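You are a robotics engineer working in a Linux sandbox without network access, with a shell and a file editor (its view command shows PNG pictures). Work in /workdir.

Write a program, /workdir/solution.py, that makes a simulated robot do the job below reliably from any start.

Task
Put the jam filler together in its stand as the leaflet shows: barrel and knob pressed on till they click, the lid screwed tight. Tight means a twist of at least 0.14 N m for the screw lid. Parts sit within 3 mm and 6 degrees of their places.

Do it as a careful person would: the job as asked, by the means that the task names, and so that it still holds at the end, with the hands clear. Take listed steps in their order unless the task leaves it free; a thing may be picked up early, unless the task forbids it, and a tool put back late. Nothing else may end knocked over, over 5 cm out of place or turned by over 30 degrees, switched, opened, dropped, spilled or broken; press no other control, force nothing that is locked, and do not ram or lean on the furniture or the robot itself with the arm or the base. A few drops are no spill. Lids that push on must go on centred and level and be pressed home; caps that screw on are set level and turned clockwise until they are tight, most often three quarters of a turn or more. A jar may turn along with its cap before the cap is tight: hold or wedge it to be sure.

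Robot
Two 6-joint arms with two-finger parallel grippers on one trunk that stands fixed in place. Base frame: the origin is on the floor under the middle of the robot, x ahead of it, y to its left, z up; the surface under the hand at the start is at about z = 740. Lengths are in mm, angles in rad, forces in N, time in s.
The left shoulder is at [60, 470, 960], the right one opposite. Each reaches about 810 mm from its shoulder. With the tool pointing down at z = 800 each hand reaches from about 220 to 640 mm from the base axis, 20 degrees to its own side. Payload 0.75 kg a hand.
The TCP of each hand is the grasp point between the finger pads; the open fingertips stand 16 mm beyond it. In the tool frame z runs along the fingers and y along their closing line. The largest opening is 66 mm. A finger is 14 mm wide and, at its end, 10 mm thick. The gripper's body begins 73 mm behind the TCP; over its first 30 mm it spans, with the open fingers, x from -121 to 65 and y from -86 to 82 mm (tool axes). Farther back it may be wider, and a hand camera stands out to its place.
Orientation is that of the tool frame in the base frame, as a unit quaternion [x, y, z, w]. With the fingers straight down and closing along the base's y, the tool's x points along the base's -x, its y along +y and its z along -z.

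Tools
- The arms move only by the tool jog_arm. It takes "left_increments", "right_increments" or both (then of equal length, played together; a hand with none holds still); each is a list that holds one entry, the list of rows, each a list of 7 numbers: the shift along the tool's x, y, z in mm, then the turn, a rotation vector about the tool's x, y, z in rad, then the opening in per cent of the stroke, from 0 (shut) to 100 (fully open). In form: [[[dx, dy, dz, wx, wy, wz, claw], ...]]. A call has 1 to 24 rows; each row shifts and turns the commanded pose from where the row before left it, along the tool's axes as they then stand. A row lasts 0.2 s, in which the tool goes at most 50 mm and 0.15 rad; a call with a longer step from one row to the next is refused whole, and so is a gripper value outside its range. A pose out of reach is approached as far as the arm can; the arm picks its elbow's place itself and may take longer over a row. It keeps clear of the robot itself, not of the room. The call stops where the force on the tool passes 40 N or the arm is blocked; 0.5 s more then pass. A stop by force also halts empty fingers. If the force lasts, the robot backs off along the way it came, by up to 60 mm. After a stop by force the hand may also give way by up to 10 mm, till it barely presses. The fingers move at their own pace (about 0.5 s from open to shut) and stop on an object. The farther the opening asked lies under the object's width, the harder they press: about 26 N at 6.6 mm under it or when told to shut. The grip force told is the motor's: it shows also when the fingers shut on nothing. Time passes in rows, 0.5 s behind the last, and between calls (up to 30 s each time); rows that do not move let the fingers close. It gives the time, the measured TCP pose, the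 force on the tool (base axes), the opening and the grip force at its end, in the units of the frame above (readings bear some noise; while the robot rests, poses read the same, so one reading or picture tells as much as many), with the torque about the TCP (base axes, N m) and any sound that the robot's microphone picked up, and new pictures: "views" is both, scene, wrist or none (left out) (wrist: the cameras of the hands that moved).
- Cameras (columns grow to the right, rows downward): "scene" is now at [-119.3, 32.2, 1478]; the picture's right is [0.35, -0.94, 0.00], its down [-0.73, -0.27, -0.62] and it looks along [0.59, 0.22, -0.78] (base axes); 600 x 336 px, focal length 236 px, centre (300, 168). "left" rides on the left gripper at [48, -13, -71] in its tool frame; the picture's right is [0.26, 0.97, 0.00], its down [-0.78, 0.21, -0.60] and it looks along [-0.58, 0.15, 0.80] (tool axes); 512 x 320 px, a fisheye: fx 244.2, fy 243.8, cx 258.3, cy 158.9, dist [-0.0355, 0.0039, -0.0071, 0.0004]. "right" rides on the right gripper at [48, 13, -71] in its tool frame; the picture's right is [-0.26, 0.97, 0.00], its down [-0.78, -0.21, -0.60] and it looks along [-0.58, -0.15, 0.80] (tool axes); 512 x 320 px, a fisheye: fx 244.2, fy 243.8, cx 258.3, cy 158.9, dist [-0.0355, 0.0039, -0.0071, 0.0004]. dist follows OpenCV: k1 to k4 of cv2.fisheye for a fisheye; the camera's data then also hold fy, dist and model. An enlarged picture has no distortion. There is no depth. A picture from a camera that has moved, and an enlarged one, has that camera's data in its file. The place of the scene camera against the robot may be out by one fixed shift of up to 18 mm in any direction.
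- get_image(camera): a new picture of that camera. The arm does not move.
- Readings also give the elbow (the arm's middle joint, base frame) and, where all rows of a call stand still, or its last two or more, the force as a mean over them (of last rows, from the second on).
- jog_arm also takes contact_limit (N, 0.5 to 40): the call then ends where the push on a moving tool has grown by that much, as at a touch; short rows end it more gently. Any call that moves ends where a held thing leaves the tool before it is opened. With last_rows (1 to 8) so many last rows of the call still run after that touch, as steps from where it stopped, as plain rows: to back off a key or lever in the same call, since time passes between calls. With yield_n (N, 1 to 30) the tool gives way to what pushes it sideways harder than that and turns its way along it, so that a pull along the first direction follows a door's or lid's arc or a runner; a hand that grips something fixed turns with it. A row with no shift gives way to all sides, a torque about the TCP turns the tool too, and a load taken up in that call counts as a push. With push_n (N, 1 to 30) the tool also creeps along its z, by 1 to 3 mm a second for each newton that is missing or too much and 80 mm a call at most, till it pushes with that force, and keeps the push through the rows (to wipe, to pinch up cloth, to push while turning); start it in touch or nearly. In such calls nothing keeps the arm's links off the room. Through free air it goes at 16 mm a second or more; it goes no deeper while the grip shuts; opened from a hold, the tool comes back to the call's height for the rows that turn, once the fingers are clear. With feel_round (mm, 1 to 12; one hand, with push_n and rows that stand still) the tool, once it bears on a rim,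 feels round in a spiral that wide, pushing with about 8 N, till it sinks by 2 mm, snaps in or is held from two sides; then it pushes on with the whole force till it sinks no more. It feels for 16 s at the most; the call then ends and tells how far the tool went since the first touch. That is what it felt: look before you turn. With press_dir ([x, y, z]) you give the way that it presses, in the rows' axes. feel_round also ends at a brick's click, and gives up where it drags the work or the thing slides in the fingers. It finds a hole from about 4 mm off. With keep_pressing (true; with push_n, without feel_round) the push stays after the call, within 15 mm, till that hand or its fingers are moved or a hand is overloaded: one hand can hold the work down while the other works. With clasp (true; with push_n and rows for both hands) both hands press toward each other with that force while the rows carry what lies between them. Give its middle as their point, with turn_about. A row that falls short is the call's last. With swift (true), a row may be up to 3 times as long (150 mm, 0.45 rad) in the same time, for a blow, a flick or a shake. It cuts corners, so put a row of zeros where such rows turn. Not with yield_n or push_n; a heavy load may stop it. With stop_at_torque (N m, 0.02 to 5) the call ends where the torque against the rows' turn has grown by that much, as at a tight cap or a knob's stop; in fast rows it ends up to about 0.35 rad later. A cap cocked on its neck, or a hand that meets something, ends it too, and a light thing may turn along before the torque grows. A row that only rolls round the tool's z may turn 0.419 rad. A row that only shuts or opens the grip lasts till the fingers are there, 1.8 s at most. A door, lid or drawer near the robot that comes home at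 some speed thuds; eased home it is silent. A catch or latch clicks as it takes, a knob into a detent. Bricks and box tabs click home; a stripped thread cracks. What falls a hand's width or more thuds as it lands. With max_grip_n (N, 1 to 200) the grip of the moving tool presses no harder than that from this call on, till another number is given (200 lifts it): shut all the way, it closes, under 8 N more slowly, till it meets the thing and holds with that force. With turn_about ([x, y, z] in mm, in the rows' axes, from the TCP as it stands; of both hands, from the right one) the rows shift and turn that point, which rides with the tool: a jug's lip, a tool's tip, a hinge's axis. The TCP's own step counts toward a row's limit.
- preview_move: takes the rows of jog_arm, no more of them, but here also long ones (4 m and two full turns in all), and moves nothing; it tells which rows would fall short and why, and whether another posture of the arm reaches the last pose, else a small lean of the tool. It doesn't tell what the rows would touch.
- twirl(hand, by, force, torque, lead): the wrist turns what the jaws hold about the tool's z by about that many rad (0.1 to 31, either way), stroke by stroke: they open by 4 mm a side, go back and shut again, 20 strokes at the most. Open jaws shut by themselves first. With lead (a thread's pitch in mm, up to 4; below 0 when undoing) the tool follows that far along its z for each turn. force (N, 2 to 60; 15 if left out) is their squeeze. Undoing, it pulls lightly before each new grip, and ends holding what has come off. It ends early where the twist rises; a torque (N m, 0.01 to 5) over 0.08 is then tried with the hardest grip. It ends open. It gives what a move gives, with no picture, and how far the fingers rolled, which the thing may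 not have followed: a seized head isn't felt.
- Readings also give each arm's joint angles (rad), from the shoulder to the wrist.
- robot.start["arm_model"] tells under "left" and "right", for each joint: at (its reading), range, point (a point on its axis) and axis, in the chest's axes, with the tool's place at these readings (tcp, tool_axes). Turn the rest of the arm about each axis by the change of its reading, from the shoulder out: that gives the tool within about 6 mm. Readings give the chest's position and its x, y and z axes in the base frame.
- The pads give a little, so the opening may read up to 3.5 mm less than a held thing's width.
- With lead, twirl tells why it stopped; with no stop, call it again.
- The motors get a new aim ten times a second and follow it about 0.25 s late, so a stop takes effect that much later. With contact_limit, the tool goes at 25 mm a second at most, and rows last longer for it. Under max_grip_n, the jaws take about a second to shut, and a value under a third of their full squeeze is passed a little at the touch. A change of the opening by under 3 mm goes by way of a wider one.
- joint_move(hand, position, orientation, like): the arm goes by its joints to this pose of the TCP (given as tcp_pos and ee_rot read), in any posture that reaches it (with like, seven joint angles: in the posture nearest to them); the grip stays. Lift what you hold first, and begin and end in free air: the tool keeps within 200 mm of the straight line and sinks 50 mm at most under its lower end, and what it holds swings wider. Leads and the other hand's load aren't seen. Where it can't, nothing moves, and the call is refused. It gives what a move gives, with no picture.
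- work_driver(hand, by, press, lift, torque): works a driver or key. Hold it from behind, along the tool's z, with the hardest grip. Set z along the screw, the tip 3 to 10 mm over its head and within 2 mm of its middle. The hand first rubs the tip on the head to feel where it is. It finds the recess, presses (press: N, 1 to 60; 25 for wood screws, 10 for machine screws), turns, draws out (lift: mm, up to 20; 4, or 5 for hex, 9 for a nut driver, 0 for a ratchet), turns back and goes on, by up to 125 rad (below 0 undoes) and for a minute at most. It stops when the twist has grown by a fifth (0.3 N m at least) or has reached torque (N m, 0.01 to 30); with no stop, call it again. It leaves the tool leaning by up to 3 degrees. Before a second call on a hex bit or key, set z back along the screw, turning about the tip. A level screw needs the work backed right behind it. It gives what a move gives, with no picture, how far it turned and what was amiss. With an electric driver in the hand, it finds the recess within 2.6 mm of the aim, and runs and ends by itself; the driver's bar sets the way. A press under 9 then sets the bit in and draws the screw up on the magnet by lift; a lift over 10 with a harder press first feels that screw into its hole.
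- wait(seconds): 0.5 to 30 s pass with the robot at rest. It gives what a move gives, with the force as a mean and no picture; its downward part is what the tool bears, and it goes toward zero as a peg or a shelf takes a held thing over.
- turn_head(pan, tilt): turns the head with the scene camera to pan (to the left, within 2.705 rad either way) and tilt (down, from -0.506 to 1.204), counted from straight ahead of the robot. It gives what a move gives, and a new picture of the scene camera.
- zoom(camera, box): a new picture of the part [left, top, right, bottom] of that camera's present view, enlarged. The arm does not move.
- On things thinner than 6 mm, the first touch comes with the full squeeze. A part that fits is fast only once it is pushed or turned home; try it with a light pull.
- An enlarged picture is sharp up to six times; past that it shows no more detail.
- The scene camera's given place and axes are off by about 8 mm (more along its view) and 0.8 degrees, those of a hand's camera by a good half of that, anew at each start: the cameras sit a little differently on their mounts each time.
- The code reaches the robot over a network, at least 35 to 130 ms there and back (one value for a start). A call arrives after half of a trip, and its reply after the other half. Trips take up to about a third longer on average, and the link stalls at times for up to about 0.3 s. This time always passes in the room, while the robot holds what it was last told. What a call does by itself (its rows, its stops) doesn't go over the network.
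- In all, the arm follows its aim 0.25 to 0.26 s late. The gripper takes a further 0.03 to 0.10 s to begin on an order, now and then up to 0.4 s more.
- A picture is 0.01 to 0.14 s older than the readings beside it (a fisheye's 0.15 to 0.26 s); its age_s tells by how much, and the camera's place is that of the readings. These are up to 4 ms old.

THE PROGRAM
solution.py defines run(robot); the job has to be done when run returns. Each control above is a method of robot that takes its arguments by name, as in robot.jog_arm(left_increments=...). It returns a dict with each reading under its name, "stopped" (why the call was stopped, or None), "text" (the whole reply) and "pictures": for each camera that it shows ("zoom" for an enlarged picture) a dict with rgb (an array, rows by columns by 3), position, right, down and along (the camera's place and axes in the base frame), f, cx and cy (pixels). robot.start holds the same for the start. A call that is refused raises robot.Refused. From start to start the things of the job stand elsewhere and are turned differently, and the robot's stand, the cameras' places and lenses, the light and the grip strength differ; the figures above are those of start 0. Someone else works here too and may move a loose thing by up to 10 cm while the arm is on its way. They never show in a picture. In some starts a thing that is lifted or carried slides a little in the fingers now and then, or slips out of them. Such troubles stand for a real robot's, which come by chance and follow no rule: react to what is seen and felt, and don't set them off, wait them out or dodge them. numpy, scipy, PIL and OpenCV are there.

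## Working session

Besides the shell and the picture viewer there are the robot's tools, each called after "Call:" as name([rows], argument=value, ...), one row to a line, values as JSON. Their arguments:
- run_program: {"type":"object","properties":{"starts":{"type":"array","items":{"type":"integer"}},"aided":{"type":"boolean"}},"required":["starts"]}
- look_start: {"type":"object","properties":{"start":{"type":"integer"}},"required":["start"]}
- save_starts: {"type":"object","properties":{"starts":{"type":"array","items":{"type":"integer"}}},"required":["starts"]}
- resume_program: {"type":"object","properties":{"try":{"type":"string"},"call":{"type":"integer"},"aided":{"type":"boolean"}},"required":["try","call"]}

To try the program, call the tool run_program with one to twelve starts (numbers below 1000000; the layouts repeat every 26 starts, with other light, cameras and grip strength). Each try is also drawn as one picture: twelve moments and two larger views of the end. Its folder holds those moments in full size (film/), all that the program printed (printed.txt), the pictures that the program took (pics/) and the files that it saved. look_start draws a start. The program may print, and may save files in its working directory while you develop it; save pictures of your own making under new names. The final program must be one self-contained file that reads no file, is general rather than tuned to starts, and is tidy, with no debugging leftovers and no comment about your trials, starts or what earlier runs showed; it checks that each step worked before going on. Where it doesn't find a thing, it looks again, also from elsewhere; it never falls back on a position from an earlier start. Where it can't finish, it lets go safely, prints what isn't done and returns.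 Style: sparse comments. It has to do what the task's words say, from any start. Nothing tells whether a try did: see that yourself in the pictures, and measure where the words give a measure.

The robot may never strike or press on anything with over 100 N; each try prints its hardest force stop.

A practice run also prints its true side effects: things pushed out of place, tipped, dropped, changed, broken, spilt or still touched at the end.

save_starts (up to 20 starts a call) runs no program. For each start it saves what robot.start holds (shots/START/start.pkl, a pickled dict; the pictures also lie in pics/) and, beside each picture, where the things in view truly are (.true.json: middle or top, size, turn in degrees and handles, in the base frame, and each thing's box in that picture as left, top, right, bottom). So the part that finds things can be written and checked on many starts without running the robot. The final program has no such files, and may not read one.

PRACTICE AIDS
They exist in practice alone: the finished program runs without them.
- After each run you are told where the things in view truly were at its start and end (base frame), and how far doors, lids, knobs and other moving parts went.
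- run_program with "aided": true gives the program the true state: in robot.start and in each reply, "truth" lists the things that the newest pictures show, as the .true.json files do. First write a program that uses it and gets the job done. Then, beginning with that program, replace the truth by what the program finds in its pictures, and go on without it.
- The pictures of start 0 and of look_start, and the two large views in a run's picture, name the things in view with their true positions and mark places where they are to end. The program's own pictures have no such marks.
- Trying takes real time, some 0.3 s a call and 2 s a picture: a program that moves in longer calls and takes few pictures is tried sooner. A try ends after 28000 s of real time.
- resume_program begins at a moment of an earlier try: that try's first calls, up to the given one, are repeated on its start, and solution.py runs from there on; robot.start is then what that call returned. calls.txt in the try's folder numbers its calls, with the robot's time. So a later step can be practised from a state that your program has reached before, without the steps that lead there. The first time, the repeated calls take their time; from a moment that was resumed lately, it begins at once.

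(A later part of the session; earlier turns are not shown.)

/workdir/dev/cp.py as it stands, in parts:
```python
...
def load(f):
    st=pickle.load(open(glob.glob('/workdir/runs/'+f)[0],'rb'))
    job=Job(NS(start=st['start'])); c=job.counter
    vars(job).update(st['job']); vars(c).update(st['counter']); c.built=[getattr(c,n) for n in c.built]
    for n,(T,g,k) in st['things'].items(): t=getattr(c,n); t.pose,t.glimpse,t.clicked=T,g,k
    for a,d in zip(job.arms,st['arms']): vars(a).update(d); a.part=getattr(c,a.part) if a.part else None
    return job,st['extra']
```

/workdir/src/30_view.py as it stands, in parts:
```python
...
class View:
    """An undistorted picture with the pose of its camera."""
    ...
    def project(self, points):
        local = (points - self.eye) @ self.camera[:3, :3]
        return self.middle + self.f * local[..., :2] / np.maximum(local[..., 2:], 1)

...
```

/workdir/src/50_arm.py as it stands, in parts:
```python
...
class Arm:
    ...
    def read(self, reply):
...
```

```bash
cd /workdir && cat src/10_geometry.py src/40_kinematics.py src/30_view.py; cat dev/cp.py dev/ed.py dev/dbg.py build.sh
```

```text
"""Assembles the jam filler: nozzle, barrel, piston, lid, collar and knob, in the leaflet's order.

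The head camera maps the counter. Each grasp and each fit is then steered by the hand's own
camera, which matches the known shapes against the edges in enlarged pictures.
Lengths are in mm, angles in rad; a pose is a 4x4 matrix.
"""
import itertools
from contextlib import suppress

import cv2
import numpy as np
from scipy.optimize import least_squares
from scipy.spatial.transform import Rotation

TABLE = 740.0
X, Y, Z = np.eye(3)
deg = np.radians


class Trouble(Exception):
    """A step did not work."""


# ---------------------------------------------------------------- geometry

def unit(v):
    return v / (np.linalg.norm(v, axis=-1, keepdims=True) + 1e-12)


def norm(v):
    return float(np.linalg.norm(v))


def angle(a, b):
    return float(np.arccos(np.clip(unit(a) @ unit(b), -1, 1)))


def bearing(a):
    return np.array([np.cos(a), np.sin(a), 0.0])


def rot(v):
    return cv2.Rodrigues(np.asarray(v, float))[0]


def rotvec(R):
    return Rotation.from_matrix(R[:3, :3]).as_rotvec()


def swing(a, b):
    """The shortest turn that takes direction a to direction b."""
    axis = np.cross(a, b)
    if norm(axis) < 1e-9:
        axis = np.cross(a, X if abs(a[0]) < 0.9 else Y)
    return rot(unit(axis) * angle(a, b))


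def pose(p=(0, 0, 0), R=np.eye(3)):
    T = np.eye(4)
    T[:3, :3], T[:3, 3] = R, p
    return T


def inv(T):
    return pose(-T[:3, :3].T @ T[:3, 3], T[:3, :3].T)


def apply(T, points):
    return np.asarray(points, float) @ T[:3, :3].T + T[:3, 3]


def shifted(T, d):
    return pose(T[:3, 3] + d, T[:3, :3])


def turned(T, R, about):
    return pose(about + R @ (T[:3, 3] - about), R @ T[:3, :3])


def backed(T, d):
    return shifted(T, -d * T[:3, 2])


def levelled(T):
    """The same place and z axis, with the y axis level."""
    return pose(T[:3, 3], rot(Z * np.arctan2(T[1, 2], T[0, 2])) @ rot(Y * angle(T[:3, 2], Z)))


def aimed(hand, within, T):
    """The hand pose nearest to this one that brings a round thing, posed so within it, to T."""
    R = swing(hand[:3, :3] @ within[:3, 2], T[:3, 2]) @ hand[:3, :3]
    return pose(T[:3, 3] - R @ within[:3, 3], R)


def blend(A, B, s):
    return pose(A[:3, 3] + s * (B[:3, 3] - A[:3, 3]), A[:3, :3] @ rot(s * rotvec(inv(A) @ B)))


# ---------------------------------------------------------------- kinematics

JOINT_AXES = (Z, Y, Y, Z, Y, Z)
LINKS = [pose(p) for p in ((0, 0, 0), (60, 0, 300), (0, 0, 300), (0, 0, 0), (0, 0, 0), (0, 0, 199.7))]
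LOWEST = np.array([-2.9, -1.7, 0.42, -2.95, 0.25, -2.95])
HIGHEST = np.array([2.9, 1.15, 2.8, 2.95, 1.85, 2.95])


def chain(shoulder, q):
    """The frames of the six joints, then the tool's."""
    T, frames = pose(shoulder), []
    for axis, link, value in zip(JOINT_AXES, LINKS, q):
        frames.append(T @ pose(R=rot(axis * value)))
        T = frames[-1] @ link
    return frames + [T]


def jacobian(shoulder, q):
    """Shift and turn of the tool for each joint's turn."""
    *frames, tool = chain(shoulder, q)
    axes = np.array([T[:3, :3] @ a for T, a in zip(frames, JOINT_AXES)])
    return np.c_[np.cross(axes, tool[:3, 3] - [T[:3, 3] for T in frames]), axes].T


def inverse(shoulder, T):
    """Joint angles for one or many tool poses, with the wrist bent down; out of reach the arm is straight."""
    upper, kink, fore = np.hypot(60, 300), np.arctan2(60, 300), 300
    x, y, z = np.moveaxis(T[..., :3, 3] - 199.7 * T[..., :3, 2] - shoulder, -1, 0)
    yaw, out = np.arctan2(y, x), np.hypot(x, y)
    bend = np.arccos(np.clip((out ** 2 + z ** 2 - upper ** 2 - fore ** 2) / (2 * upper * fore), -1, 1))
    lean = np.arctan2(out, z) - np.arctan2(fore * np.sin(bend), upper + fore * np.cos(bend))
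    forearm = Rotation.from_euler("ZY", np.stack([yaw, lean + bend], -1).reshape(-1, 2)).inv().as_matrix()
    M = forearm.reshape(yaw.shape + (3, 3)) @ T[..., :3, :3]
    return np.stack([yaw, lean - kink, bend + kink, np.arctan2(M[..., 1, 2], M[..., 0, 2]),
                     np.arccos(np.clip(M[..., 2, 2], -1, 1)), np.arctan2(M[..., 2, 1], -M[..., 2, 0])], -1)


def margin(q):
    """How far the joints keep within their ranges."""
    return np.minimum(q - LOWEST, HIGHEST - q).min(-1)


def tool_axes(heading, pitch):
    """Fingers down, leaning by pitch towards the heading, closing across it."""
    return rot(Z * heading) @ rot(Y * (np.pi - pitch))


# ---------------------------------------------------------------- pictures

class View:
    """An undistorted picture with the pose of its camera."""

    def __init__(self, picture, camera=None):
        self.picture, self.rgb = picture, picture["rgb"].astype(np.float32)
        self.f, self.middle = picture["f"], np.array([picture["cx"], picture["cy"]]) - 0.5
        self.camera = camera_pose(picture) if camera is None else camera
        self.eye = self.camera[:3, 3]
        self.size = np.array(self.rgb.shape[1::-1])
        self.log = np.log(self.rgb + 25)
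        self.cache = {}

    def project(self, points):
        local = (points - self.eye) @ self.camera[:3, :3]
        return self.middle + self.f * local[..., :2] / np.maximum(local[..., 2:], 1)

    def ray(self, pixel):
        return unit(self.camera[:3, :3] @ np.append((pixel - self.middle) / self.f, 1))

    def scale(self, point):
        return self.f / max((point - self.eye) @ self.camera[:3, 2], 20)

    def sample(self, image, pixels):
        pixels = pixels.astype(np.float32)
        return cv2.remap(image, pixels[..., 0], pixels[..., 1], cv2.INTER_LINEAR)

    def slopes(self, blur):
        """Colour gradient as a tensor (xx, xy, yy), and the curvature of the green channel likewise."""
        if blur not in self.cache:
            smooth = cv2.GaussianBlur(self.log, (0, 0), blur)
            gx, gy = (cv2.Sobel(smooth, cv2.CV_32F, i, 1 - i, scale=blur / 8) for i in (1, 0))
            green = smooth[..., 1]
            self.cache[blur] = (
                cv2.merge([(gx * gx).mean(2), (gx * gy).mean(2), (gy * gy).mean(2)]),
                cv2.merge([cv2.Sobel(green, cv2.CV_32F, 2 - i, i, scale=blur ** 2 / 4) for i in range(3)]))
        return self.cache[blur]

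    def field(self, shrink):
        """Edge directions as doubled angles on a picture shrunk by that factor."""
        if ("field", shrink) not in self.cache:
            xx, xy, yy = cv2.split(self.slopes(1.0 if shrink < 4 else 1.5)[0])
            field = cv2.merge([xx - yy, 2 * xy]) / (xx + yy + FAINT ** 2)[..., None]
            field = cv2.GaussianBlur(field, (0, 0), 0.55 * shrink)
            field = cv2.resize(field, None, fx=1 / shrink, fy=1 / shrink, interpolation=cv2.INTER_LINEAR)
            self.cache["field", shrink] = cv2.split(field)
        return self.cache["field", shrink]

    def outline(self, shape, T, step, others=(), margin=0):
        """The shape's visible edge points, with their pixels and normals in the picture."""
        eye = apply(inv(T), self.eye)
        points, tangents, lines = shape.edges(eye, step)
        keep = ~shape.hides(points, eye)
        points, tangents, lines = apply(T, points[keep]), tangents[keep] @ T[:3, :3].T, lines[keep]
        pixels = self.project(points)
        keep = ((pixels > 2 - margin) & (pixels < self.size - 3 + margin)).all(1)
        for other, at in others:
            keep &= ~other.hides(apply(inv(at), points), apply(inv(at), self.eye))
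        normals = unit(self.project(points + 0.2 * tangents) - pixels)[:, ::-1] * [1, -1]
        return points[keep], pixels[keep], normals[keep], lines[keep]

    def sweep(self, shape, T, radius, shrink, others=()):
        """How well the outline matches at each shift of up to radius pixels; and the shifts."""
        step = max(2.0 * shrink / self.scale(apply(T, shape.centre)), shape.reach / 14)
        _, pixels, normals, _ = self.outline(shape, T, step, others, radius)
        r = int(radius / shrink)
        score = np.zeros((2 * r + 1, 2 * r + 1), np.float32)
        if len(pixels) > 8:
            cells = np.round((pixels + 0.5) / shrink - 0.5).astype(int)
            low, size = cells.min(0) - r, np.ptp(cells, axis=0) + 2 * r + 1
            shift = np.float32([[1, 0, -low[0]], [0, 1, -low[1]]])
            nx, ny = normals.T
            for image, weights in zip(self.field(shrink), (nx * nx - ny * ny, 2 * nx * ny)):
                patch = cv2.warpAffine(image, shift, tuple(map(int, size)), flags=cv2.INTER_NEAREST)
                kernel = np.zeros(size[::-1] - 2 * r, np.float32)
                np.add.at(kernel, tuple((cells - low - r).T[::-1]), weights / len(cells))
                score += cv2.matchTemplate(patch, kernel, cv2.TM_CCORR)
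        return score, np.arange(-r, r + 1) * shrink

    def nearest_edges(self, pixels, normals, lines, spread, blur):
        """For each outline point: the offset of the likeliest edge along its normal, and a weight."""
        span = int(2.5 * spread) + 2
        offsets = np.arange(-span, span + 1.0)
        probes = pixels[:, None] + offsets[None, :, None] * normals[:, None]
        nx, ny = normals.T
        across = np.c_[nx * nx, 2 * nx * ny, ny * ny][:, None]
        tensor, curvature = (self.sample(image, probes) for image in self.slopes(blur))
        power = (tensor * across).sum(2)
        strength = np.sqrt(np.maximum(power - 4 * (tensor[..., 0] + tensor[..., 2] - power), 0))
        strength[lines] = np.maximum((curvature * across).sum(2)[lines], 0)
        left, here, right = strength[:, :-2], strength[:, 1:-1], strength[:, 2:]
        peak = (here > left) & (here >= right)
        where = offsets[1:-1] + np.where(peak, 0.5 * (right - left) / (2 * here - left - right + 1e-9 + ~peak), 0)
        weight = peak * here ** 2 / (here ** 2 + FAINT ** 2) * np.exp(-0.5 * (where / spread) ** 2)
        best = (weight * here ** 0.3).argmax(1)
        rows = np.arange(len(best))
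        return where[rows, best], weight[rows, best]

    def fit(self, shape, T, others=(), spread=1.5, slack=(20.0, 0.1), prior=None):
        """Draws the outline onto the edges. Gives the pose and the share of the outline that was met.

        spread is the first search width (mm); slack is how far place and turn may be off the prior.
        """
        prior = T if prior is None else prior
        scale = self.scale(apply(T, shape.centre))
        blur = 1.0 if scale < 4.5 else 1.5
        final = 0.9 * blur
        stiffness = 1 / np.concatenate([np.broadcast_to(s, 3) for s in slack]) ** 2
        quality = 0.0
        for width in np.r_[np.geomspace(max(spread * scale, final), final, 8), final, final]:
            points, pixels, normals, lines = self.outline(shape, T, max(1.3, shape.reach / 35), others)
            if len(points) < 12:
                return T, 0.0
            offset, weight = self.nearest_edges(pixels, normals, lines, width, blur)
            quality = weight.mean()
            centre = apply(T, shape.centre)
            pull = np.stack([((self.project(points + 0.1 * e) - pixels) * normals).sum(1) / 0.1 for e in np.eye(3)], 1)
            J = np.c_[pull, np.cross(points - centre, pull)]
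            W = weight / (1.5 * width) ** 2
            off = np.r_[apply(prior, shape.centre) - centre, rotvec(prior @ inv(T))]
            move = np.linalg.solve(J.T @ (J * W[:, None]) + np.diag(stiffness), J.T @ (W * offset) + stiffness * off)
            T = shifted(turned(T, rot(move[3:]), centre), move[:3])
        return T, quality

    def find(self, shape, T, radius, others=(), slack=(20.0, 0.1), tries=4):
        """Searches round a guessed pose, by up to radius mm across the view and less along it, then fits."""
        guess, best = T, (T, 0.0)
        for _ in range(3):
            centre = apply(T, shape.centre)
            scale, sight = self.scale(centre), centre - self.eye
            peaks = []
            for depth in (0, -radius / 2.5, radius / 2.5):
                at = shifted(T, unit(sight) * depth)
                score, shifts = self.sweep(shape, at, radius * scale, max(2, round(0.7 * scale)), others)
                for value, shift in summits(score, shifts, tries):
                    ray, forward = self.ray(self.project(centre) + shift), self.camera[:3, 2]
                    length = (norm(sight) + depth) * (unit(sight) @ forward) / (ray @ forward)
                    peaks.append((value - 0.03 * (depth != 0), shifted(T, self.eye + ray * length - centre)))
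            peaks.sort(key=lambda peak: -peak[0])
            best = max([best] + [self.fit(shape, at, others, slack=slack, prior=guess) for _, at in peaks[:tries]],
                       key=lambda found: found[1])
            shift = apply(best[0], shape.centre) - centre
            if norm(shift) < 3:
                break
            T, radius = shifted(T, shift), min(radius, 12)
        return best

    def search(self, shape, T, radius, turn, others=()):
        """Like find, for a large thing whose turn in the picture is uncertain as well."""
        centre = apply(T, shape.centre)
        scale, sight = self.scale(centre), centre - self.eye
        peaks = []
        for roll in np.arange(-turn, turn + 0.01, deg(3)):
            for stretch in (0.95, 1.0, 1.05):
                at = shifted(turned(T, rot(Z * roll), centre), (stretch - 1) * sight)
                score, shifts = self.sweep(shape, at, radius * scale, max(2, round(3 * scale)), others)
                for value, shift in summits(score, shifts, 2):
                    ray = self.ray(self.project(centre) + shift)
                    peaks.append((value, turned(at, swing(sight, ray), self.eye)))
        fits = []
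        for _, at in sorted(peaks, key=lambda peak: -peak[0])[:5]:
            for spread in (6, 2):
                at, quality = self.fit(shape, at, others, spread, (20, 0.08))
            fits.append((at, quality))
        return max(fits, key=lambda f: f[1])


def camera_pose(picture):
    R = np.array([picture["right"], picture["down"], picture["along"]]).T
    return pose(picture["position"], Rotation.from_matrix(R).as_matrix())


def cloud(centre, radius):
    """Points on a ball."""
    return centre + radius * unit(np.indices((3, 3, 3)).reshape(3, -1).T - 1.0)


def summits(score, shifts, count):
    rows, columns = np.nonzero(score >= cv2.dilate(score, np.ones((5, 5), np.uint8)))
    order = np.argsort(-score[rows, columns])[:count]
    return [(score[rows[i], columns[i]], shifts[[columns[i], rows[i]]]) for i in order]


FAINT = 0.012


exec(open('/workdir/dev/lib.py').read())
from types import SimpleNamespace as NS
_d=open('/workdir/dev/dbg.py').read().replace("open('log.txt','a')","sys.stdout"); exec(_d)
def shot(*a,**k): pass
def checkpoint(*a,**k): pass
def load(f):
    st=pickle.load(open(glob.glob('/workdir/runs/'+f)[0],'rb'))
    job=Job(NS(start=st['start'])); c=job.counter
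    vars(job).update(st['job']); vars(c).update(st['counter']); c.built=[getattr(c,n) for n in c.built]
    for n,(T,g,k) in st['things'].items(): t=getattr(c,n); t.pose,t.glimpse,t.clicked=T,g,k
    for a,d in zip(job.arms,st['arms']): vars(a).update(d); a.part=getattr(c,a.part) if a.part else None
    return job,st['extra']
def sub(f,old,new,cnt=1):
    f='/workdir/src/'+f; s=open(f).read(); assert s.count(old)>=1,(f,old[:70]); open(f,'w').write(s.replace(old,new,cnt))
def between(f,a,b,new):
    f='/workdir/src/'+f; s=open(f).read(); i=s.index(a); j=s.index(b,i) if b else len(s); open(f,'w').write(s[:i]+new+s[j:])
import pickle, os, time, sys, traceback, glob
from PIL import Image
np.set_printoptions(precision=1, suppress=True, linewidth=200)
LOG=open('log.txt','a'); SHOTS=[0]; CALLS=[0]; KEEP=True
def log(*a,level=1):
    print('#'*(level-1),*a,file=LOG,flush=True)
def shot(v,items,text,others=(),extra=None):
    SHOTS[0]+=1; n=SHOTS[0]
    im=v.rgb.astype(np.uint8).copy()
    for s,T in items:
        P,px,nn,l=v.outline(s,T,max(1.3,s.reach/35),others)
        if len(P)==0: continue
        o,w=v.nearest_edges(px,nn,l,1.4,1.0)
        for p,ww in zip(px,w): cv2.circle(im,tuple(np.round(p*16).astype(int)),16,(0,255,0) if ww>0.3 else (255,0,255),-1,cv2.LINE_AA,4)
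    if im.shape[1]==512: im=np.ascontiguousarray(im)
    cv2.putText(im,f'{n} {text}',(3,22),0,0.8,(255,255,0),2,cv2.LINE_AA)
    Image.fromarray(im).save(f's{n:03d}.jpg',quality=88)
    if KEEP: pickle.dump((v.picture,v.camera,extra,text),open(f's{n:03d}.pkl','wb'))
    log(f'   [s{n}]',level=2)
class Counting:
    def __init__(s,robot): s._r=robot
    def __getattr__(s,k):
        f=getattr(s._r,k)
        if k in('start','Refused'): return f
        def g(**a):
            CALLS[0]+=1
            return f(**a)
        return g
def dump(o):
    d={}
    for k,v in vars(o).items():
        if k in('robot','reply','shape','rims','planner','arms','counter','scene','parts','sightings') or isinstance(v,Thing): continue
        d[k]=[t.name for t in v] if k=='built' else v
    if isinstance(o,Hand): d['part']=o.part.name if o.part else None
    return d
def checkpoint(job,name,**extra):
    c=job.counter
    state=dict(job=dump(job),arms=[dump(a) for a in job.arms],counter=dump(c),things={t.name:(t.pose,t.glimpse,getattr(t,'clicked',None)) for t in [c.leaflet,c.board,c.stand]+c.parts},extra=extra,calls=CALLS[0],start={k:v for k,v in job.robot.start.items()} if 'arm_model' in job.robot.start else START[0])
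    pickle.dump(state,open(f'cp{CALLS[0]:03d}_{name}.pkl','wb')); log('checkpoint',name,CALLS[0])
START=[None]
def restore(robot,f):
    from types import SimpleNamespace
    st=pickle.load(open(glob.glob('/workdir/runs/'+f)[0],'rb')); START[0]=st['start']; CALLS[0]=st['calls']
    job=Job(SimpleNamespace(start=st['start'])); c=job.counter; job.robot=robot
    vars(job).update(st['job']); vars(c).update(st['counter']); c.built=[getattr(c,n) for n in c.built]
    for n,(T,g,k) in st['things'].items(): t=getattr(c,n); t.pose,t.glimpse,t.clicked=T,g,k
    for a,d in zip(job.arms,st['arms']):
        vars(a).update(d); a.robot=robot; a.part=getattr(c,a.part) if a.part else None; a.read(robot.start)
    return job,st['extra']
#!/bin/bash
# usage: build.sh [extra.py]  -> debug build;  build.sh final -> tidy build
cd /workdir
if [ "$1" = final ]; then cat src/*.py | grep -v '# DBG$' > solution.py; else (cat src/*.py; echo; cat dev/dbg.py $1) > solution.py; fi
python3 -m py_compile solution.py && rm -rf __pycache__
```

```bash
cd /workdir && for s in 0 15 18 12; do echo "== $s"; ls runs/028_start$s/cp*; grep -v '^#' runs/028_start$s/log.txt | grep -v '^  ' | grep -n -E 'survey|plan|TROUBLE|REPLAN|sight' | head -24; done
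```

```text
== 0
runs/028_start0/cp059_calibrated.pkl
runs/028_start0/cp063_trouble.pkl
runs/028_start0/cp076_trouble.pkl
runs/028_start0/cp085_trouble.pkl
runs/028_start0/cp094_trouble.pkl
runs/028_start0/cp103_trouble.pkl
runs/028_start0/cp112_trouble.pkl
runs/028_start0/cp121_trouble.pkl
runs/028_start0/cp130_trouble.pkl
1: survey board 0.77 [529.5 156.3 728.4]
2: survey stand 0.84 [ 452.8 -157.3  727.9]
3: survey knob 0.86 (array([372.1,  63.8, 751.6]), 1)
4: survey collar 0.66 (array([617. ,  52.4, 751.8]), 27)
5: survey piston 0.87 (array([494.6, -28.8, 796.5]), 0)
6: survey lid 0.78 (array([408.4, 310.4, 751.1]), 0)
7: survey nozzle 0.73 (array([552.7, 306.4, 781. ]), 1)
8: survey barrel 0.67 (array([357.7, 169.2, 763. ]), 90)
28: plan nozzle: left grip 0 lean 40 cost 0.8+4.8+0.0 None
29: sight nozzle 0.12 [ 16.    4.  -25.8] tilt 5.3 hover -25.8
30: TROUBLE the nozzle is not where it was
32: survey board 0.75 [515.5 156.1 724.7]
33: survey stand 0.85 [ 438.6 -157.2  723. ]
34: survey knob 0.88 (array([356.1,  63.7, 751.6]), 1)
35: survey collar 0.67 (array([597.7,  52. , 752.6]), 28)
36: survey piston 0.88 (array([477. , -28.7, 796.5]), 0)
37: survey lid 0.79 (array([393.2, 309.2, 751.1]), 0)
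38: survey nozzle 0.77 (array([595.7, 305.1, 781.1]), 180)
39: survey barrel 0.68 (array([342.1, 168.6, 763.2]), 90)
40: TROUBLE no hand can bring the nozzle to the stand
42: survey board 0.75 [516.  156.3 724.2]
43: survey stand 0.84 [ 438.6 -157.2  723. ]
44: survey knob 0.88 (array([356.1,  63.7, 751.7]), 1)
45: survey collar 0.67 (array([597.7,  52.1, 752.5]), 28)
== 15
runs/028_start15/cp055_calibrated.pkl
runs/028_start15/cp062_trouble.pkl
runs/028_start15/cp074_trouble.pkl
runs/028_start15/cp083_trouble.pkl
runs/028_start15/cp092_trouble.pkl
runs/028_start15/cp101_trouble.pkl
runs/028_start15/cp110_trouble.pkl
runs/028_start15/cp119_trouble.pkl
runs/028_start15/cp128_trouble.pkl
1: survey board 0.78 [441.2 243.8 741.4]
2: survey stand 0.79 [383.2  14.2 741. ]
3: survey knob 0.89 (array([377. , 370.9, 760.6]), 0)
4: survey collar 0.83 (array([583.9, 331.7, 746.2]), 1)
5: survey piston 0.80 (array([544.5, -82.5, 796.7]), 1)
6: survey lid 0.81 (array([308.6, 291.9, 751.3]), 1)
7: survey nozzle 0.79 (array([356.4, 201.7, 790. ]), 0)
8: survey barrel 0.74 (array([463.4, 216.3, 789.2]), 0)
27: plan nozzle: left grip 0 lean 20 cost 0.3+3.0+0.0 None
28: sight nozzle 0.13 [-12.3  28.5   2. ] tilt 1.1 hover 2.0
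29: TROUBLE the nozzle is not where it was
31: survey board 0.79 [433.2 248.7 740.3]
32: survey stand 0.80 [376.   18.8 740. ]
33: survey knob 0.88 (array([368. , 375.1, 760.6]), 0)
34: survey collar 0.83 (array([574.3, 336.5, 746.2]), 1)
35: survey piston 0.78 (array([536.3, -77.1, 796.7]), 1)
36: survey lid 0.81 (array([300.1, 296.1, 751.2]), 1)
37: survey nozzle 0.81 (array([378.8, 279.4, 790.1]), 180)
38: survey barrel 0.74 (array([454.6, 220.8, 789.2]), 1)
39: TROUBLE no hand can bring the nozzle to the stand
41: survey board 0.79 [433.3 248.7 740.3]
42: survey stand 0.80 [375.9  18.8 740.2]
43: survey knob 0.88 (array([368. , 375.1, 760.6]), 0)
44: survey collar 0.83 (array([574.3, 336.5, 746.2]), 1)
== 18
runs/028_start18/cp055_calibrated.pkl
runs/028_start18/cp059_trouble.pkl
runs/028_start18/cp072_trouble.pkl
runs/028_start18/cp081_trouble.pkl
runs/028_start18/cp090_trouble.pkl
runs/028_start18/cp099_trouble.pkl
runs/028_start18/cp108_trouble.pkl
runs/028_start18/cp117_trouble.pkl
runs/028_start18/cp126_trouble.pkl
1: survey board 0.80 [430.  197.5 742. ]
2: survey stand 0.83 [ 502.5 -198.5  743.8]
3: survey knob 0.92 (array([311.4, 135.5, 756.4]), 55)
4: survey collar 0.83 (array([421.8,  51. , 746.1]), 1)
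5: survey piston 0.86 (array([522.1, 144.8, 805.6]), 0)
6: survey lid 0.75 (array([603.8, 341.1, 751.2]), 0)
7: survey nozzle 0.72 (array([557.8, 237.8, 781. ]), 0)
8: survey barrel 0.68 (array([357.8, 385. , 780.3]), 1)
27: plan nozzle: left grip 0 lean 60 cost 4.2+1.8+10.7 (array([312.8,  60.2, 743.1]), array([ 0.3, -0.9,  0.3]))
28: sight nozzle 0.30 [11.9  2.  17.3] tilt 1.4 hover 17.3
29: TROUBLE the nozzle is not where it was
31: survey board 0.78 [435.6 197.2 746. ]
32: survey stand 0.83 [ 507.7 -198.9  747.3]
33: survey knob 0.88 (array([319.5, 136.6, 756.2]), 58)
34: survey collar 0.83 (array([429.9,  51. , 746.1]), 0)
35: survey piston 0.76 (array([531. , 145.1, 805.7]), 1)
36: survey lid 0.73 (array([614.2, 342.8, 751.1]), 0)
37: survey nozzle 0.48 (array([621.6, 142.2, 782. ]), 177)
38: survey barrel 0.68 (array([366.3, 386.8, 780.3]), 1)
39: TROUBLE no hand can bring the nozzle to the stand
41: survey board 0.78 [435.6 197.2 746. ]
42: survey stand 0.83 [ 507.6 -198.9  747.4]
43: survey knob 0.87 (array([314.3, 138. , 755. ]), 20)
44: survey collar 0.83 (array([429.9,  51. , 746.1]), 0)
== 12
runs/028_start12/cp055_calibrated.pkl
runs/028_start12/cp085_nozzle.pkl
runs/028_start12/cp091_trouble.pkl
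runs/028_start12/cp103_trouble.pkl
runs/028_start12/cp112_trouble.pkl
runs/028_start12/cp121_trouble.pkl
runs/028_start12/cp130_trouble.pkl
runs/028_start12/cp139_trouble.pkl
runs/028_start12/cp148_trouble.pkl
runs/028_start12/cp157_trouble.pkl
1: survey board 0.81 [428.7 126.3 752.6]
2: survey stand 0.79 [ 489.  -271.5  752.2]
3: survey knob 0.90 (array([356.3, 200.5, 760.6]), 0)
4: survey collar 0.82 (array([469.9, -46.5, 746.1]), 0)
5: survey piston 0.87 (array([396.1,  49.4, 805.6]), 0)
6: survey lid 0.78 (array([414.8, 320.6, 751.2]), 0)
7: survey nozzle 0.77 (array([504.3, 292.6, 781. ]), 0)
8: survey barrel 0.65 (array([596.6,  71.5, 764.2]), 92)
27: plan nozzle: left grip 0 lean 70 cost 2.2+0.6+10.7 (array([300.8,  60.2, 743.1]), array([ 0.3, -0.9,  0.3]))
28: sight nozzle 0.73 [-0.1 -6.1  1.7] tilt 0.3 hover 1.7
29: sight nozzle 0.74 [0.5 0.1 0.2] tilt 0.2 hover 1.9
33: plan nozzle: right grip 0 lean 40 cost 1.5+3.7+0.0 None
34: sight nozzle 0.24 [18.7  1.8  5.7] tilt 69.9 hover 5.4
35: TROUBLE the nozzle is not where it was
37: survey board 0.79 [443.4 136.5 755.7]
38: survey stand 0.79 [ 505.6 -261.   755. ]
39: survey knob 0.92 (array([372.1, 210.9, 760.6]), 0)
40: survey collar 0.81 (array([487.8, -36.4, 746.1]), 0)
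41: survey piston 0.86 (array([412.8,  59.4, 805.6]), 0)
42: survey lid 0.78 (array([430.8, 332.1, 751.1]), 0)
43: survey nozzle 0.53 (array([391.8,  57.7, 792.5]), 170)
44: survey barrel 0.65 (array([615.8,  82.9, 763.8]), 91)
45: TROUBLE no hand can bring the nozzle to the stand
47: survey board 0.79 [443.3 136.5 755.8]
```

```bash
cd /workdir && cat dev/t6.py dev/layouts.py; cat src/20_shapes.py
```

```text
exec(open('/workdir/dev/lib.py').read())
sys.path.insert(0,'/workdir/dev'); from layouts import layout,NAMES
from types import SimpleNamespace as NS
def log(*a,**k): print('   ',*a)
def truepose(th,t):
    yaw,tilt=np.radians([t['yaw'],t['tilt']]); c=np.array(t['centre'])
    if th.name=='stand': R=rot(Z*yaw); return pose(np.r_[(c-R@[0,12,0])[:2],740],R)
    if th.name=='board': return pose(np.r_[c[:2],740],rot(Z*(yaw+np.pi/2)))
    R=rot(Z*yaw)@rot(X*tilt); return pose(c-R@th.shape.centre,R)
def world(s):
    c=Counter(); L=layout(s)
    if s in HEADS:
        m,t,p=head(s); v=View(m); o=Overview(v,c); c.edge=o.front_edge(); c.leaflet.pose,q=o.find_leaflet()
    else: c.edge=(0,250); c.leaflet.pose=pose((660,40,740))
    for th in [c.board,c.stand]+c.parts: th.pose=truepose(th,L[NAMES[th.name]])
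    if s in HEADS:
        c2=Counter(); c2.edge=c.edge; c2.leaflet.pose=c.leaflet.pose; o=Overview(v,c2); c2.board.pose=c.board.pose; c2.stand.pose=c.stand.pose
        for th,t2 in zip(c.parts,c2.parts):
            if th.tilt>0.1:
                T,q=o.find(t2); cen=apply(th.pose,th.shape.centre); th.pose=pose(cen-T[:3,:3]@th.shape.centre,T[:3,:3]); th.pose=shifted(th.pose,-Z*c.hover(th,th.pose))
    return c
if __name__=='__main__':
  st=pickle.load(open('shots/0/start.pkl','rb')); arms=[Hand(NS(start=st),s) for s in ('right','left')]
  for s in map(int,sys.argv[1:]):
    c=world(s); pl=Planner(c,arms); out=f'{s:2d} '; t0=time.time(); lines=[]
    def log(*a,**k): lines.append(a[0])
    for part in c.parts:
        out+=part.name[:2]+':'
        for k in range(5):
            try: arm,grip,a,b,rest=pl.plan(part)
            except Trouble as e: out+='FAIL '; break
            w=lines[-1].split(); out+=f"{arm.side[0].upper()}{w[6]}({w[8].rsplit('+',1)[0]})"
            if rest is None: out+='  '; break
            out+='~' if rest[2,2]<0.9 else '>'
            part.pose=rest
        part.pose=c.seat(part)
    print(out,f'{time.time()-t0:.0f}s',flush=True)
import json,glob,pickle,numpy as np
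NAMES=dict(board='drying board',stand='filler stand',nozzle='long nozzle',barrel='barrel',piston='piston',lid='screw lid',collar='stop collar',knob='knob',leaflet='filler leaflet')
def layout(s):
    tr=[t for c in ('scene','left','right') for t in json.load(open(f'/workdir/shots/{s}/pics/000_{c}.true.json'))['things']]
    f=glob.glob(f'/workdir/runs/01[23]_start{s}/head.pkl')
    if f:
        p,tiles,a,b=pickle.load(open(f[0],'rb')); tr+=a+(b or [])
    return {t['name']:t for t in tr}
if __name__=='__main__':
    for s in range(26):
        L=layout(s); out=f'{s:2d} '
        for k,n in NAMES.items():
            if n not in L: out+=f'{k[:2]} ?  '; continue
            t=L[n]; c=t['centre']
            out+=f"{k[:2]}({c[0]:.0f},{c[1]:.0f}"+(f",y{t['yaw']:.0f}" if k in('board','stand','leaflet') or t['tilt']>3 else '')+(f",t{t['tilt']:.0f}" if t['tilt']>3 and k!='leaflet' else '')+') '
        print(out)
    print(L['filler stand'],L['barrel'])
# ---------------------------------------------------------------- shapes

class Shape:
    def hides(self, points, eye):
        """Which of the points this shape hides from the eye (both in its own frame)."""
        rays = unit(eye - points)
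        middle = ((self.centre - points) * rays).sum(1)
        miss = np.linalg.norm(points + middle[:, None] * rays - self.centre, axis=1)
        near = np.flatnonzero((miss < self.reach) & (middle > -self.reach))
        steps = middle[near, None] + np.arange(-self.reach, self.reach, max(0.8, self.reach / 40))
        probes = np.float32(points[near, None]) + np.float32(steps[..., None]) * np.float32(rays[near, None])
        hidden = np.zeros(len(points), bool)
        hidden[near] = (self.holds(probes) & (steps > 0.8)).any(1)
        return hidden


class Lathe(Shape):
    """A body of revolution about z. Profile rows: radius, height, whether the corner shows."""

    def __init__(self, profile, bands=(), lines=()):
        self.profile = np.array(profile, float)
        self.bands, self.lines = bands, lines
        r, z = self.profile[:, 0], self.profile[:, 1]
        self.radius, self.height = r.max(), z.max()
        self.centre = Z * (z.min() + z.max()) / 2
        self.reach = np.hypot(r, z - self.centre[2]).max()
        side = np.roll(self.profile[:, :2], -1, 0) - self.profile[:, :2]
        self.normals = unit(side[:, ::-1] * [1, -1])
        section = np.zeros((int(self.height * 8) + 4, int(self.radius * 8) + 4), np.uint8)
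        cv2.fillPoly(section, [np.round(self.profile[:, :2] * 8 + [0, 1]).astype(np.int32)], 1)
        self.section = cv2.erode(section, np.ones((5, 5), np.uint8)) > 0
        solid = np.maximum.accumulate(section[1:-2:4, ::-1], 1)[:, ::-1][:, ::4]
        outside = np.pad(1 - solid, ((200, 200), (0, 200)), constant_values=1)
        self.distances = cv2.distanceTransform(outside, cv2.DIST_L2, cv2.DIST_MASK_PRECISE) / 2

    def gap(self, p):
        rows = np.clip(p[..., 2] * 2 + 200.5, 0, self.distances.shape[0] - 1).astype(int)
        columns = np.minimum(np.sqrt(p[..., 0] ** 2 + p[..., 1] ** 2) * 2 + 0.5, self.distances.shape[1] - 1).astype(int)
        return self.distances[rows, columns]

    def rims(self):
        """Points round every corner of the profile."""
        return np.array([r * bearing(a) + Z * z for r, z, _ in self.profile for a in deg(np.arange(0, 360, 15))])

    def holds(self, p):
        rows = np.clip(p[..., 2] * 8 + 1.5, 0, self.section.shape[0] - 1).astype(int)
        columns = np.minimum(np.sqrt(p[..., 0] ** 2 + p[..., 1] ** 2) * 8 + 0.5, self.section.shape[1] - 1).astype(int)
        return self.section[rows, columns]

    def edges(self, eye, step):
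        """Points, tangents and 'is a painted line' of what shows as an edge from the eye."""
        out = []
        far, towards = np.hypot(eye[0], eye[1]) + 1e-9, np.arctan2(eye[1], eye[0])

        def circle(r, z):
            count = max(8, int(2 * np.pi * r / step))
            a = towards + np.arange(count) * (2 * np.pi / count)
            radial = np.array([np.cos(a), np.sin(a), 0 * a]).T
            return radial * r + Z * z, radial[:, [1, 0, 2]] * [-1, 1, 0], radial

        for i, (r, z, shows) in enumerate(self.profile):
            if r > 0:
                p, t, radial = circle(r, z)
                before, after = ((unit(eye - p) * (radial * n[0] + Z * n[1])).sum(1)
                                 for n in self.normals[[i - 1, i]])
                keep = (before * after < 0) | ((shows > 0) & (before > 0) & (after > 0))
                out.append((p[keep], t[keep], 0))
            r1, z1 = self.profile[(i + 1) % len(self.profile), :2]
            nr, nz = self.normals[i]
            if nr > 0.1 and abs(c := (r * nr + (z - eye[2]) * nz) / (nr * far)) < 1:
                count = max(1, round(np.hypot(r1 - r, z1 - z) / step))
                s = (np.arange(count)[:, None] + 0.5) / count
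                for radial in (bearing(towards + np.arccos(c)), bearing(towards - np.arccos(c))):
                    a, b = radial * r + Z * z, radial * r1 + Z * z1
                    out.append((a + s * (b - a), np.tile(unit(b - a), (count, 1)), 0))
        for kind, circles in enumerate((self.bands, self.lines)):
            for r, z in circles:
                p, t, radial = circle(r, z)
                keep = (unit(eye - p) * radial).sum(1) > 0.1
                out.append((p[keep], t[keep], kind))
        return (np.vstack([o[0] for o in out]), np.vstack([o[1] for o in out]),
                np.concatenate([np.full(len(o[0]), bool(o[2])) for o in out]))


class Slab(Shape):
    """A box with rounded edges; it shows by its contour."""

    def __init__(self, size, fillet, corner=0.0):
        self.half, self.fillet, self.corner = np.array(size) / 2, fillet, corner
        self.centre, self.reach = np.zeros(3), norm(self.half)

    def gap(self, p):
        beyond = abs(p) - self.half + self.fillet
        return np.linalg.norm(np.maximum(beyond, 0), axis=-1) + np.minimum(beyond.max(-1), 0) - self.fillet

    def holds(self, p):
        return self.gap(p) < -0.3

    def edges(self, eye, step):
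        points, tangents = [], []
        core = self.half - self.fillet
        for i in range(3):
            span = core[i] - self.corner
            s = np.arange(-span + step / 2, span, step)[:, None]
            for signs in ((1, 1), (1, -1), (-1, 1), (-1, -1)):
                outward = np.insert(signs, i, 0)
                along = np.eye(3)[i]
                n = unit(np.cross(along, eye - core * outward))
                n *= np.sign(n @ outward)
                if (n * outward).min() >= 0:
                    points.append(core * outward + n * self.fillet + s * along)
                    tangents.append(np.tile(along, (len(s), 1)))
        points = np.vstack(points + [np.zeros((0, 3))])
        return points, np.vstack(tangents + [points[:0]]), np.zeros(len(points), bool)


class Taper(Shape):
    """A convex body between two rectangles (x0, x1, y0, y1, z); its contour shows, but not at the second."""

    def __init__(self, *ends):
        corners = np.array([[(x0, y0, z), (x1, y0, z), (x1, y1, z), (x0, y1, z)] for x0, x1, y0, y1, z in ends], float)
        self.centre = corners.mean((0, 1))
        self.reach = np.linalg.norm(corners - self.centre, axis=2).max()
        tip, root = corners
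        normals = unit(np.vstack([np.cross(np.roll(tip, -1, 0) - tip, root - tip), Z, Z]))
        self.anchors = np.vstack([tip, tip[0], root[0]])
        self.normals = normals * np.sign(((self.anchors - self.centre) * normals).sum(1))[:, None]
        self.creases = ([(tip[i], root[i], i - 1 + 4 * (i == 0), i) for i in range(4)]
                        + [(tip[i], tip[(i + 1) % 4], i, 4) for i in range(4)])

    def hides(self, points, eye):
        depth = (self.anchors * self.normals).sum(1) - points @ self.normals.T - 0.05
        rate = (eye - points) @ self.normals.T
        crossing = depth / np.where(rate == 0, 1e-9, rate)
        return np.where(rate < 0, crossing, 0).max(1).clip(0) < np.where(rate >= 0, crossing, 1).min(1)

    def edges(self, eye, step):
        facing = ((eye - self.anchors) * self.normals).sum(1) > 0
        points, tangents = [], []
        for a, b, i, j in self.creases:
            if facing[i] != facing[j]:
                count = round(norm(b - a) / step)
                points += [a + (b - a) * (k + 0.5) / count for k in range(count)]
                tangents += [unit(b - a)] * count
        return np.reshape(points, (-1, 3)), np.reshape(tangents, (-1, 3)), np.zeros(len(points), bool)


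class Group(Shape):
    """Shapes fixed to each other, as (shape, pose) pairs."""

    def __init__(self, members, centre):
        self.members, self.centre = members, np.array(centre, float)
        self.reach = max(norm(apply(T, s.centre) - self.centre) + s.reach for s, T in members)

    def gap(self, p):
        return np.min([s.gap(apply(inv(T), p)) for s, T in self.members], 0)

    def hides(self, points, eye):
        return np.any([s.hides(apply(inv(T), points), apply(inv(T), eye)) for s, T in self.members], 0)

    def edges(self, eye, step):
        found = [(s.edges(apply(inv(T), eye), step), T) for s, T in self.members]
        return (np.vstack([apply(T, e[0]) for e, T in found]),
                np.vstack([e[1] @ T[:3, :3].T for e, T in found]),
                np.concatenate([e[2] for e, _ in found]))
```

```bash
cd /workdir && cat dev/raw.py; ls runs/028_start0 | head -40; cat runs/028_start0/log.txt | sed -n 1,70p
```

```text
import sys,glob,pickle,numpy as np
from PIL import Image, ImageDraw
# raw.py size cols run_start:n ...   (suffix 'o' = with overlay)
size=int(sys.argv[1]); nc=int(sys.argv[2]); ims=[]; d=None
for a in sys.argv[3:]:
    if ':' in a: r,a=a.split(':'); d=glob.glob('/workdir/runs/'+r.replace('_','_start'))[0]
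    if a.endswith('o'): im=Image.open(f'{d}/s{int(a[:-1]):03d}.jpg')
    else:
        im=Image.fromarray(pickle.load(open(f'{d}/s{int(a):03d}.pkl','rb'))[0]['rgb'].astype(np.uint8))
    im=im.resize((size,int(size*im.height/im.width)),Image.LANCZOS)
    if not a.endswith('o'): ImageDraw.Draw(im).text((3,3),a,fill=(255,255,0))
    ims.append(im)
h=max(i.height for i in ims); W=Image.new('RGB',(size*nc,h*((len(ims)+nc-1)//nc)))
for k,i in enumerate(ims): W.paste(i,(size*(k%nc),h*(k//nc)))
W.save('/tmp/a.png')
calls.txt
cp059_calibrated.pkl
cp063_trouble.pkl
cp076_trouble.pkl
cp085_trouble.pkl
cp094_trouble.pkl
cp103_trouble.pkl
cp112_trouble.pkl
cp121_trouble.pkl
cp130_trouble.pkl
film
film.png
log.txt
pics
printed.txt
s001.jpg
s001.pkl
s002.jpg
s002.pkl
s003.jpg
s003.pkl
s004.jpg
s004.pkl
s005.jpg
s005.pkl
s006.jpg
s006.pkl
s007.jpg
s007.pkl
s008.jpg
s008.pkl
s009.jpg
s009.pkl
s010.jpg
s010.pkl
s011.jpg
s011.pkl
s012.jpg
s012.pkl
s013.jpg
 survey board 0.77 [529.5 156.3 728.4]
 survey stand 0.84 [ 452.8 -157.3  727.9]
 survey knob 0.86 (array([372.1,  63.8, 751.6]), 1)
 survey collar 0.66 (array([617. ,  52.4, 751.8]), 27)
 survey piston 0.87 (array([494.6, -28.8, 796.5]), 0)
 survey lid 0.78 (array([408.4, 310.4, 751.1]), 0)
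 survey nozzle 0.73 (array([552.7, 306.4, 781. ]), 1)
#   band 0.10559673150380422 -0.0019002421696981964
 survey barrel 0.67 (array([357.7, 169.2, 763. ]), 90)
#    [s1]
 gauge right 0.63 [ 5.5  0.7 -9.4]
#    [s2]
 calibrate right 0.78 [-13.   13.6   2.8] [ 2.  -1.2 -1.8]
#    [s3]
 adjust [-0.1 -0.1 -0.2 -0.8  2.3 -1.1  0.   0.   0.   0.  -0.   0. ] [-8.3 -0.8 -6.2] [ 0.   0.4 -0.1] cost 1.1
 gauge right 0.64 [ 4.3  0.2 -7.7]
#    [s4]
 calibrate right 0.75 [-0.8  2.6  3.3] [1.  0.1 0.1]
#    [s5]
 adjust [-0.2  0.1  0.  -1.3  1.8 -1.  -0.   0.   0.  -0.   0.  -0. ] [-8.  -1.9 -5.8] [-0.   0.4 -0.1] cost 2.3
 gauge right 0.78 [ 4.9  0.3 -8.6]
#    [s6]
 calibrate right 0.79 [-0.4 -2.2 -1.5] [-0.4 -0.1 -0. ]
#    [s7]
 adjust [-0.1  0.1 -0.2 -1.4  1.8 -0.6  0.  -0.  -0.   0.  -0.  -0. ] [-7.5 -1.5 -5.5] [-0.   0.4 -0.1] cost 3.0
 gauge left 0.85 [-3.5 -6.2 -1.2]
#    [s8]
 calibrate left 0.77 [-4.3 14.9 -4.4] [-0.7  2.1  2.4]
#    [s9]
 adjust [ 0.1  0.3 -0.4 -1.4  1.8 -0.6 -1.1 -0.  -0.2  1.3 -1.2  1.4] [-11.5   0.5  -0.7] [ 0.2  0.3 -0.1] cost 4.4
 gauge left 0.87 [-3.5 -7.  -0.6]
#    [s10]
 calibrate left 0.79 [2.  2.5 2.9] [ 0.2 -0.5 -0. ]
#    [s11]
 adjust [ 0.   0.3 -0.4 -1.4  1.8 -0.6 -1.1  0.2 -0.1  1.1 -1.7  1.7] [-10.8   0.1  -1.1] [ 0.2  0.3 -0.1] cost 5.0
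 gauge left 0.91 [-2.9 -5.7 -1.7]
#    [s12]
 calibrate left 0.78 [-1.  -0.4 -0.8] [-0.1  0.4 -0.1]
#    [s13]
 adjust [-0.1  0.3 -0.3 -1.4  1.8 -0.6 -1.   0.1 -0.1  1.  -1.8  2.1] [-10.   -0.3  -1.6] [ 0.2  0.3 -0.2] cost 5.6
 checkpoint calibrated 59
 plan nozzle: left grip 0 lean 40 cost 0.8+4.8+0.0 None
 sight nozzle 0.12 [ 16.    4.  -25.8] tilt 5.3 hover -25.8
#    [s14]
 TROUBLE the nozzle is not where it was
 checkpoint trouble 63
 survey board 0.75 [515.5 156.1 724.7]
 survey stand 0.85 [ 438.6 -157.2  723. ]
 survey knob 0.88 (array([356.1,  63.7, 751.6]), 1)
 survey collar 0.67 (array([597.7,  52. , 752.6]), 28)
 survey piston 0.88 (array([477. , -28.7, 796.5]), 0)
 survey lid 0.79 (array([393.2, 309.2, 751.1]), 0)
 survey nozzle 0.77 (array([595.7, 305.1, 781.1]), 180)
#   band 0.10495767752329499 -0.0027260351181032094
 survey barrel 0.68 (array([342.1, 168.6, 763.2]), 90)
#    [s15]
 TROUBLE no hand can bring the nozzle to the stand
 checkpoint trouble 76
 survey board 0.75 [516.  156.3 724.2]
 survey stand 0.84 [ 438.6 -157.2  723. ]
 survey knob 0.88 (array([356.1,  63.7, 751.7]), 1)
 survey collar 0.67 (array([597.7,  52.1, 752.5]), 28)
 survey piston 0.88 (array([477. , -28.7, 796.5]), 0)
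 survey lid 0.79 (array([393.2, 309.2, 751.1]), 0)
 survey nozzle 0.78 (array([595.6, 305.1, 781.1]), 180)
#   band 0.10630597432454436 -2.4657249450998897e-05
 survey barrel 0.68 (array([342.1, 168.6, 763.2]), 90)
#    [s16]
 TROUBLE no hand can bring the nozzle to the stand
 checkpoint trouble 85
```

```bash
cd /workdir && cat > /tmp/v.py <<'E'
import pickle,numpy as np
from PIL import Image
exec(open('/workdir/dev/lib.py').read())
ims=[]
for run,ns,ps in (('028_start0',(1,15),((552,306,781),(596,305,781))),('028_start15',(1,15),((356,201,790),(379,279,790))),('028_start18',(1,15),((558,238,781),(621,142,781)))):
    fs=sorted(glob.glob(f'runs/{run}/s*.pkl')); fs=[f for f in fs if pickle.load(open(f,'rb'))[3]=='survey'][:2]
    for f,p in zip(fs,ps):
        pic,cam,e,t=pickle.load(open(f,'rb')); v=View(pic,cam); c=v.project(np.array(p,float)).astype(int)
        ims.append(Image.fromarray(pic['rgb'].astype(np.uint8)).crop((c[0]-90,c[1]-90,c[0]+90,c[1]+90)).resize((360,360),Image.LANCZOS))
W=Image.new('RGB',(1080,720))
for i,im in enumerate(ims): W.paste(im,(360*(i//2),360*(i%2)))
W.save('/tmp/a.png')
E
python3 /tmp/v.py
```

```text
(no output)
```

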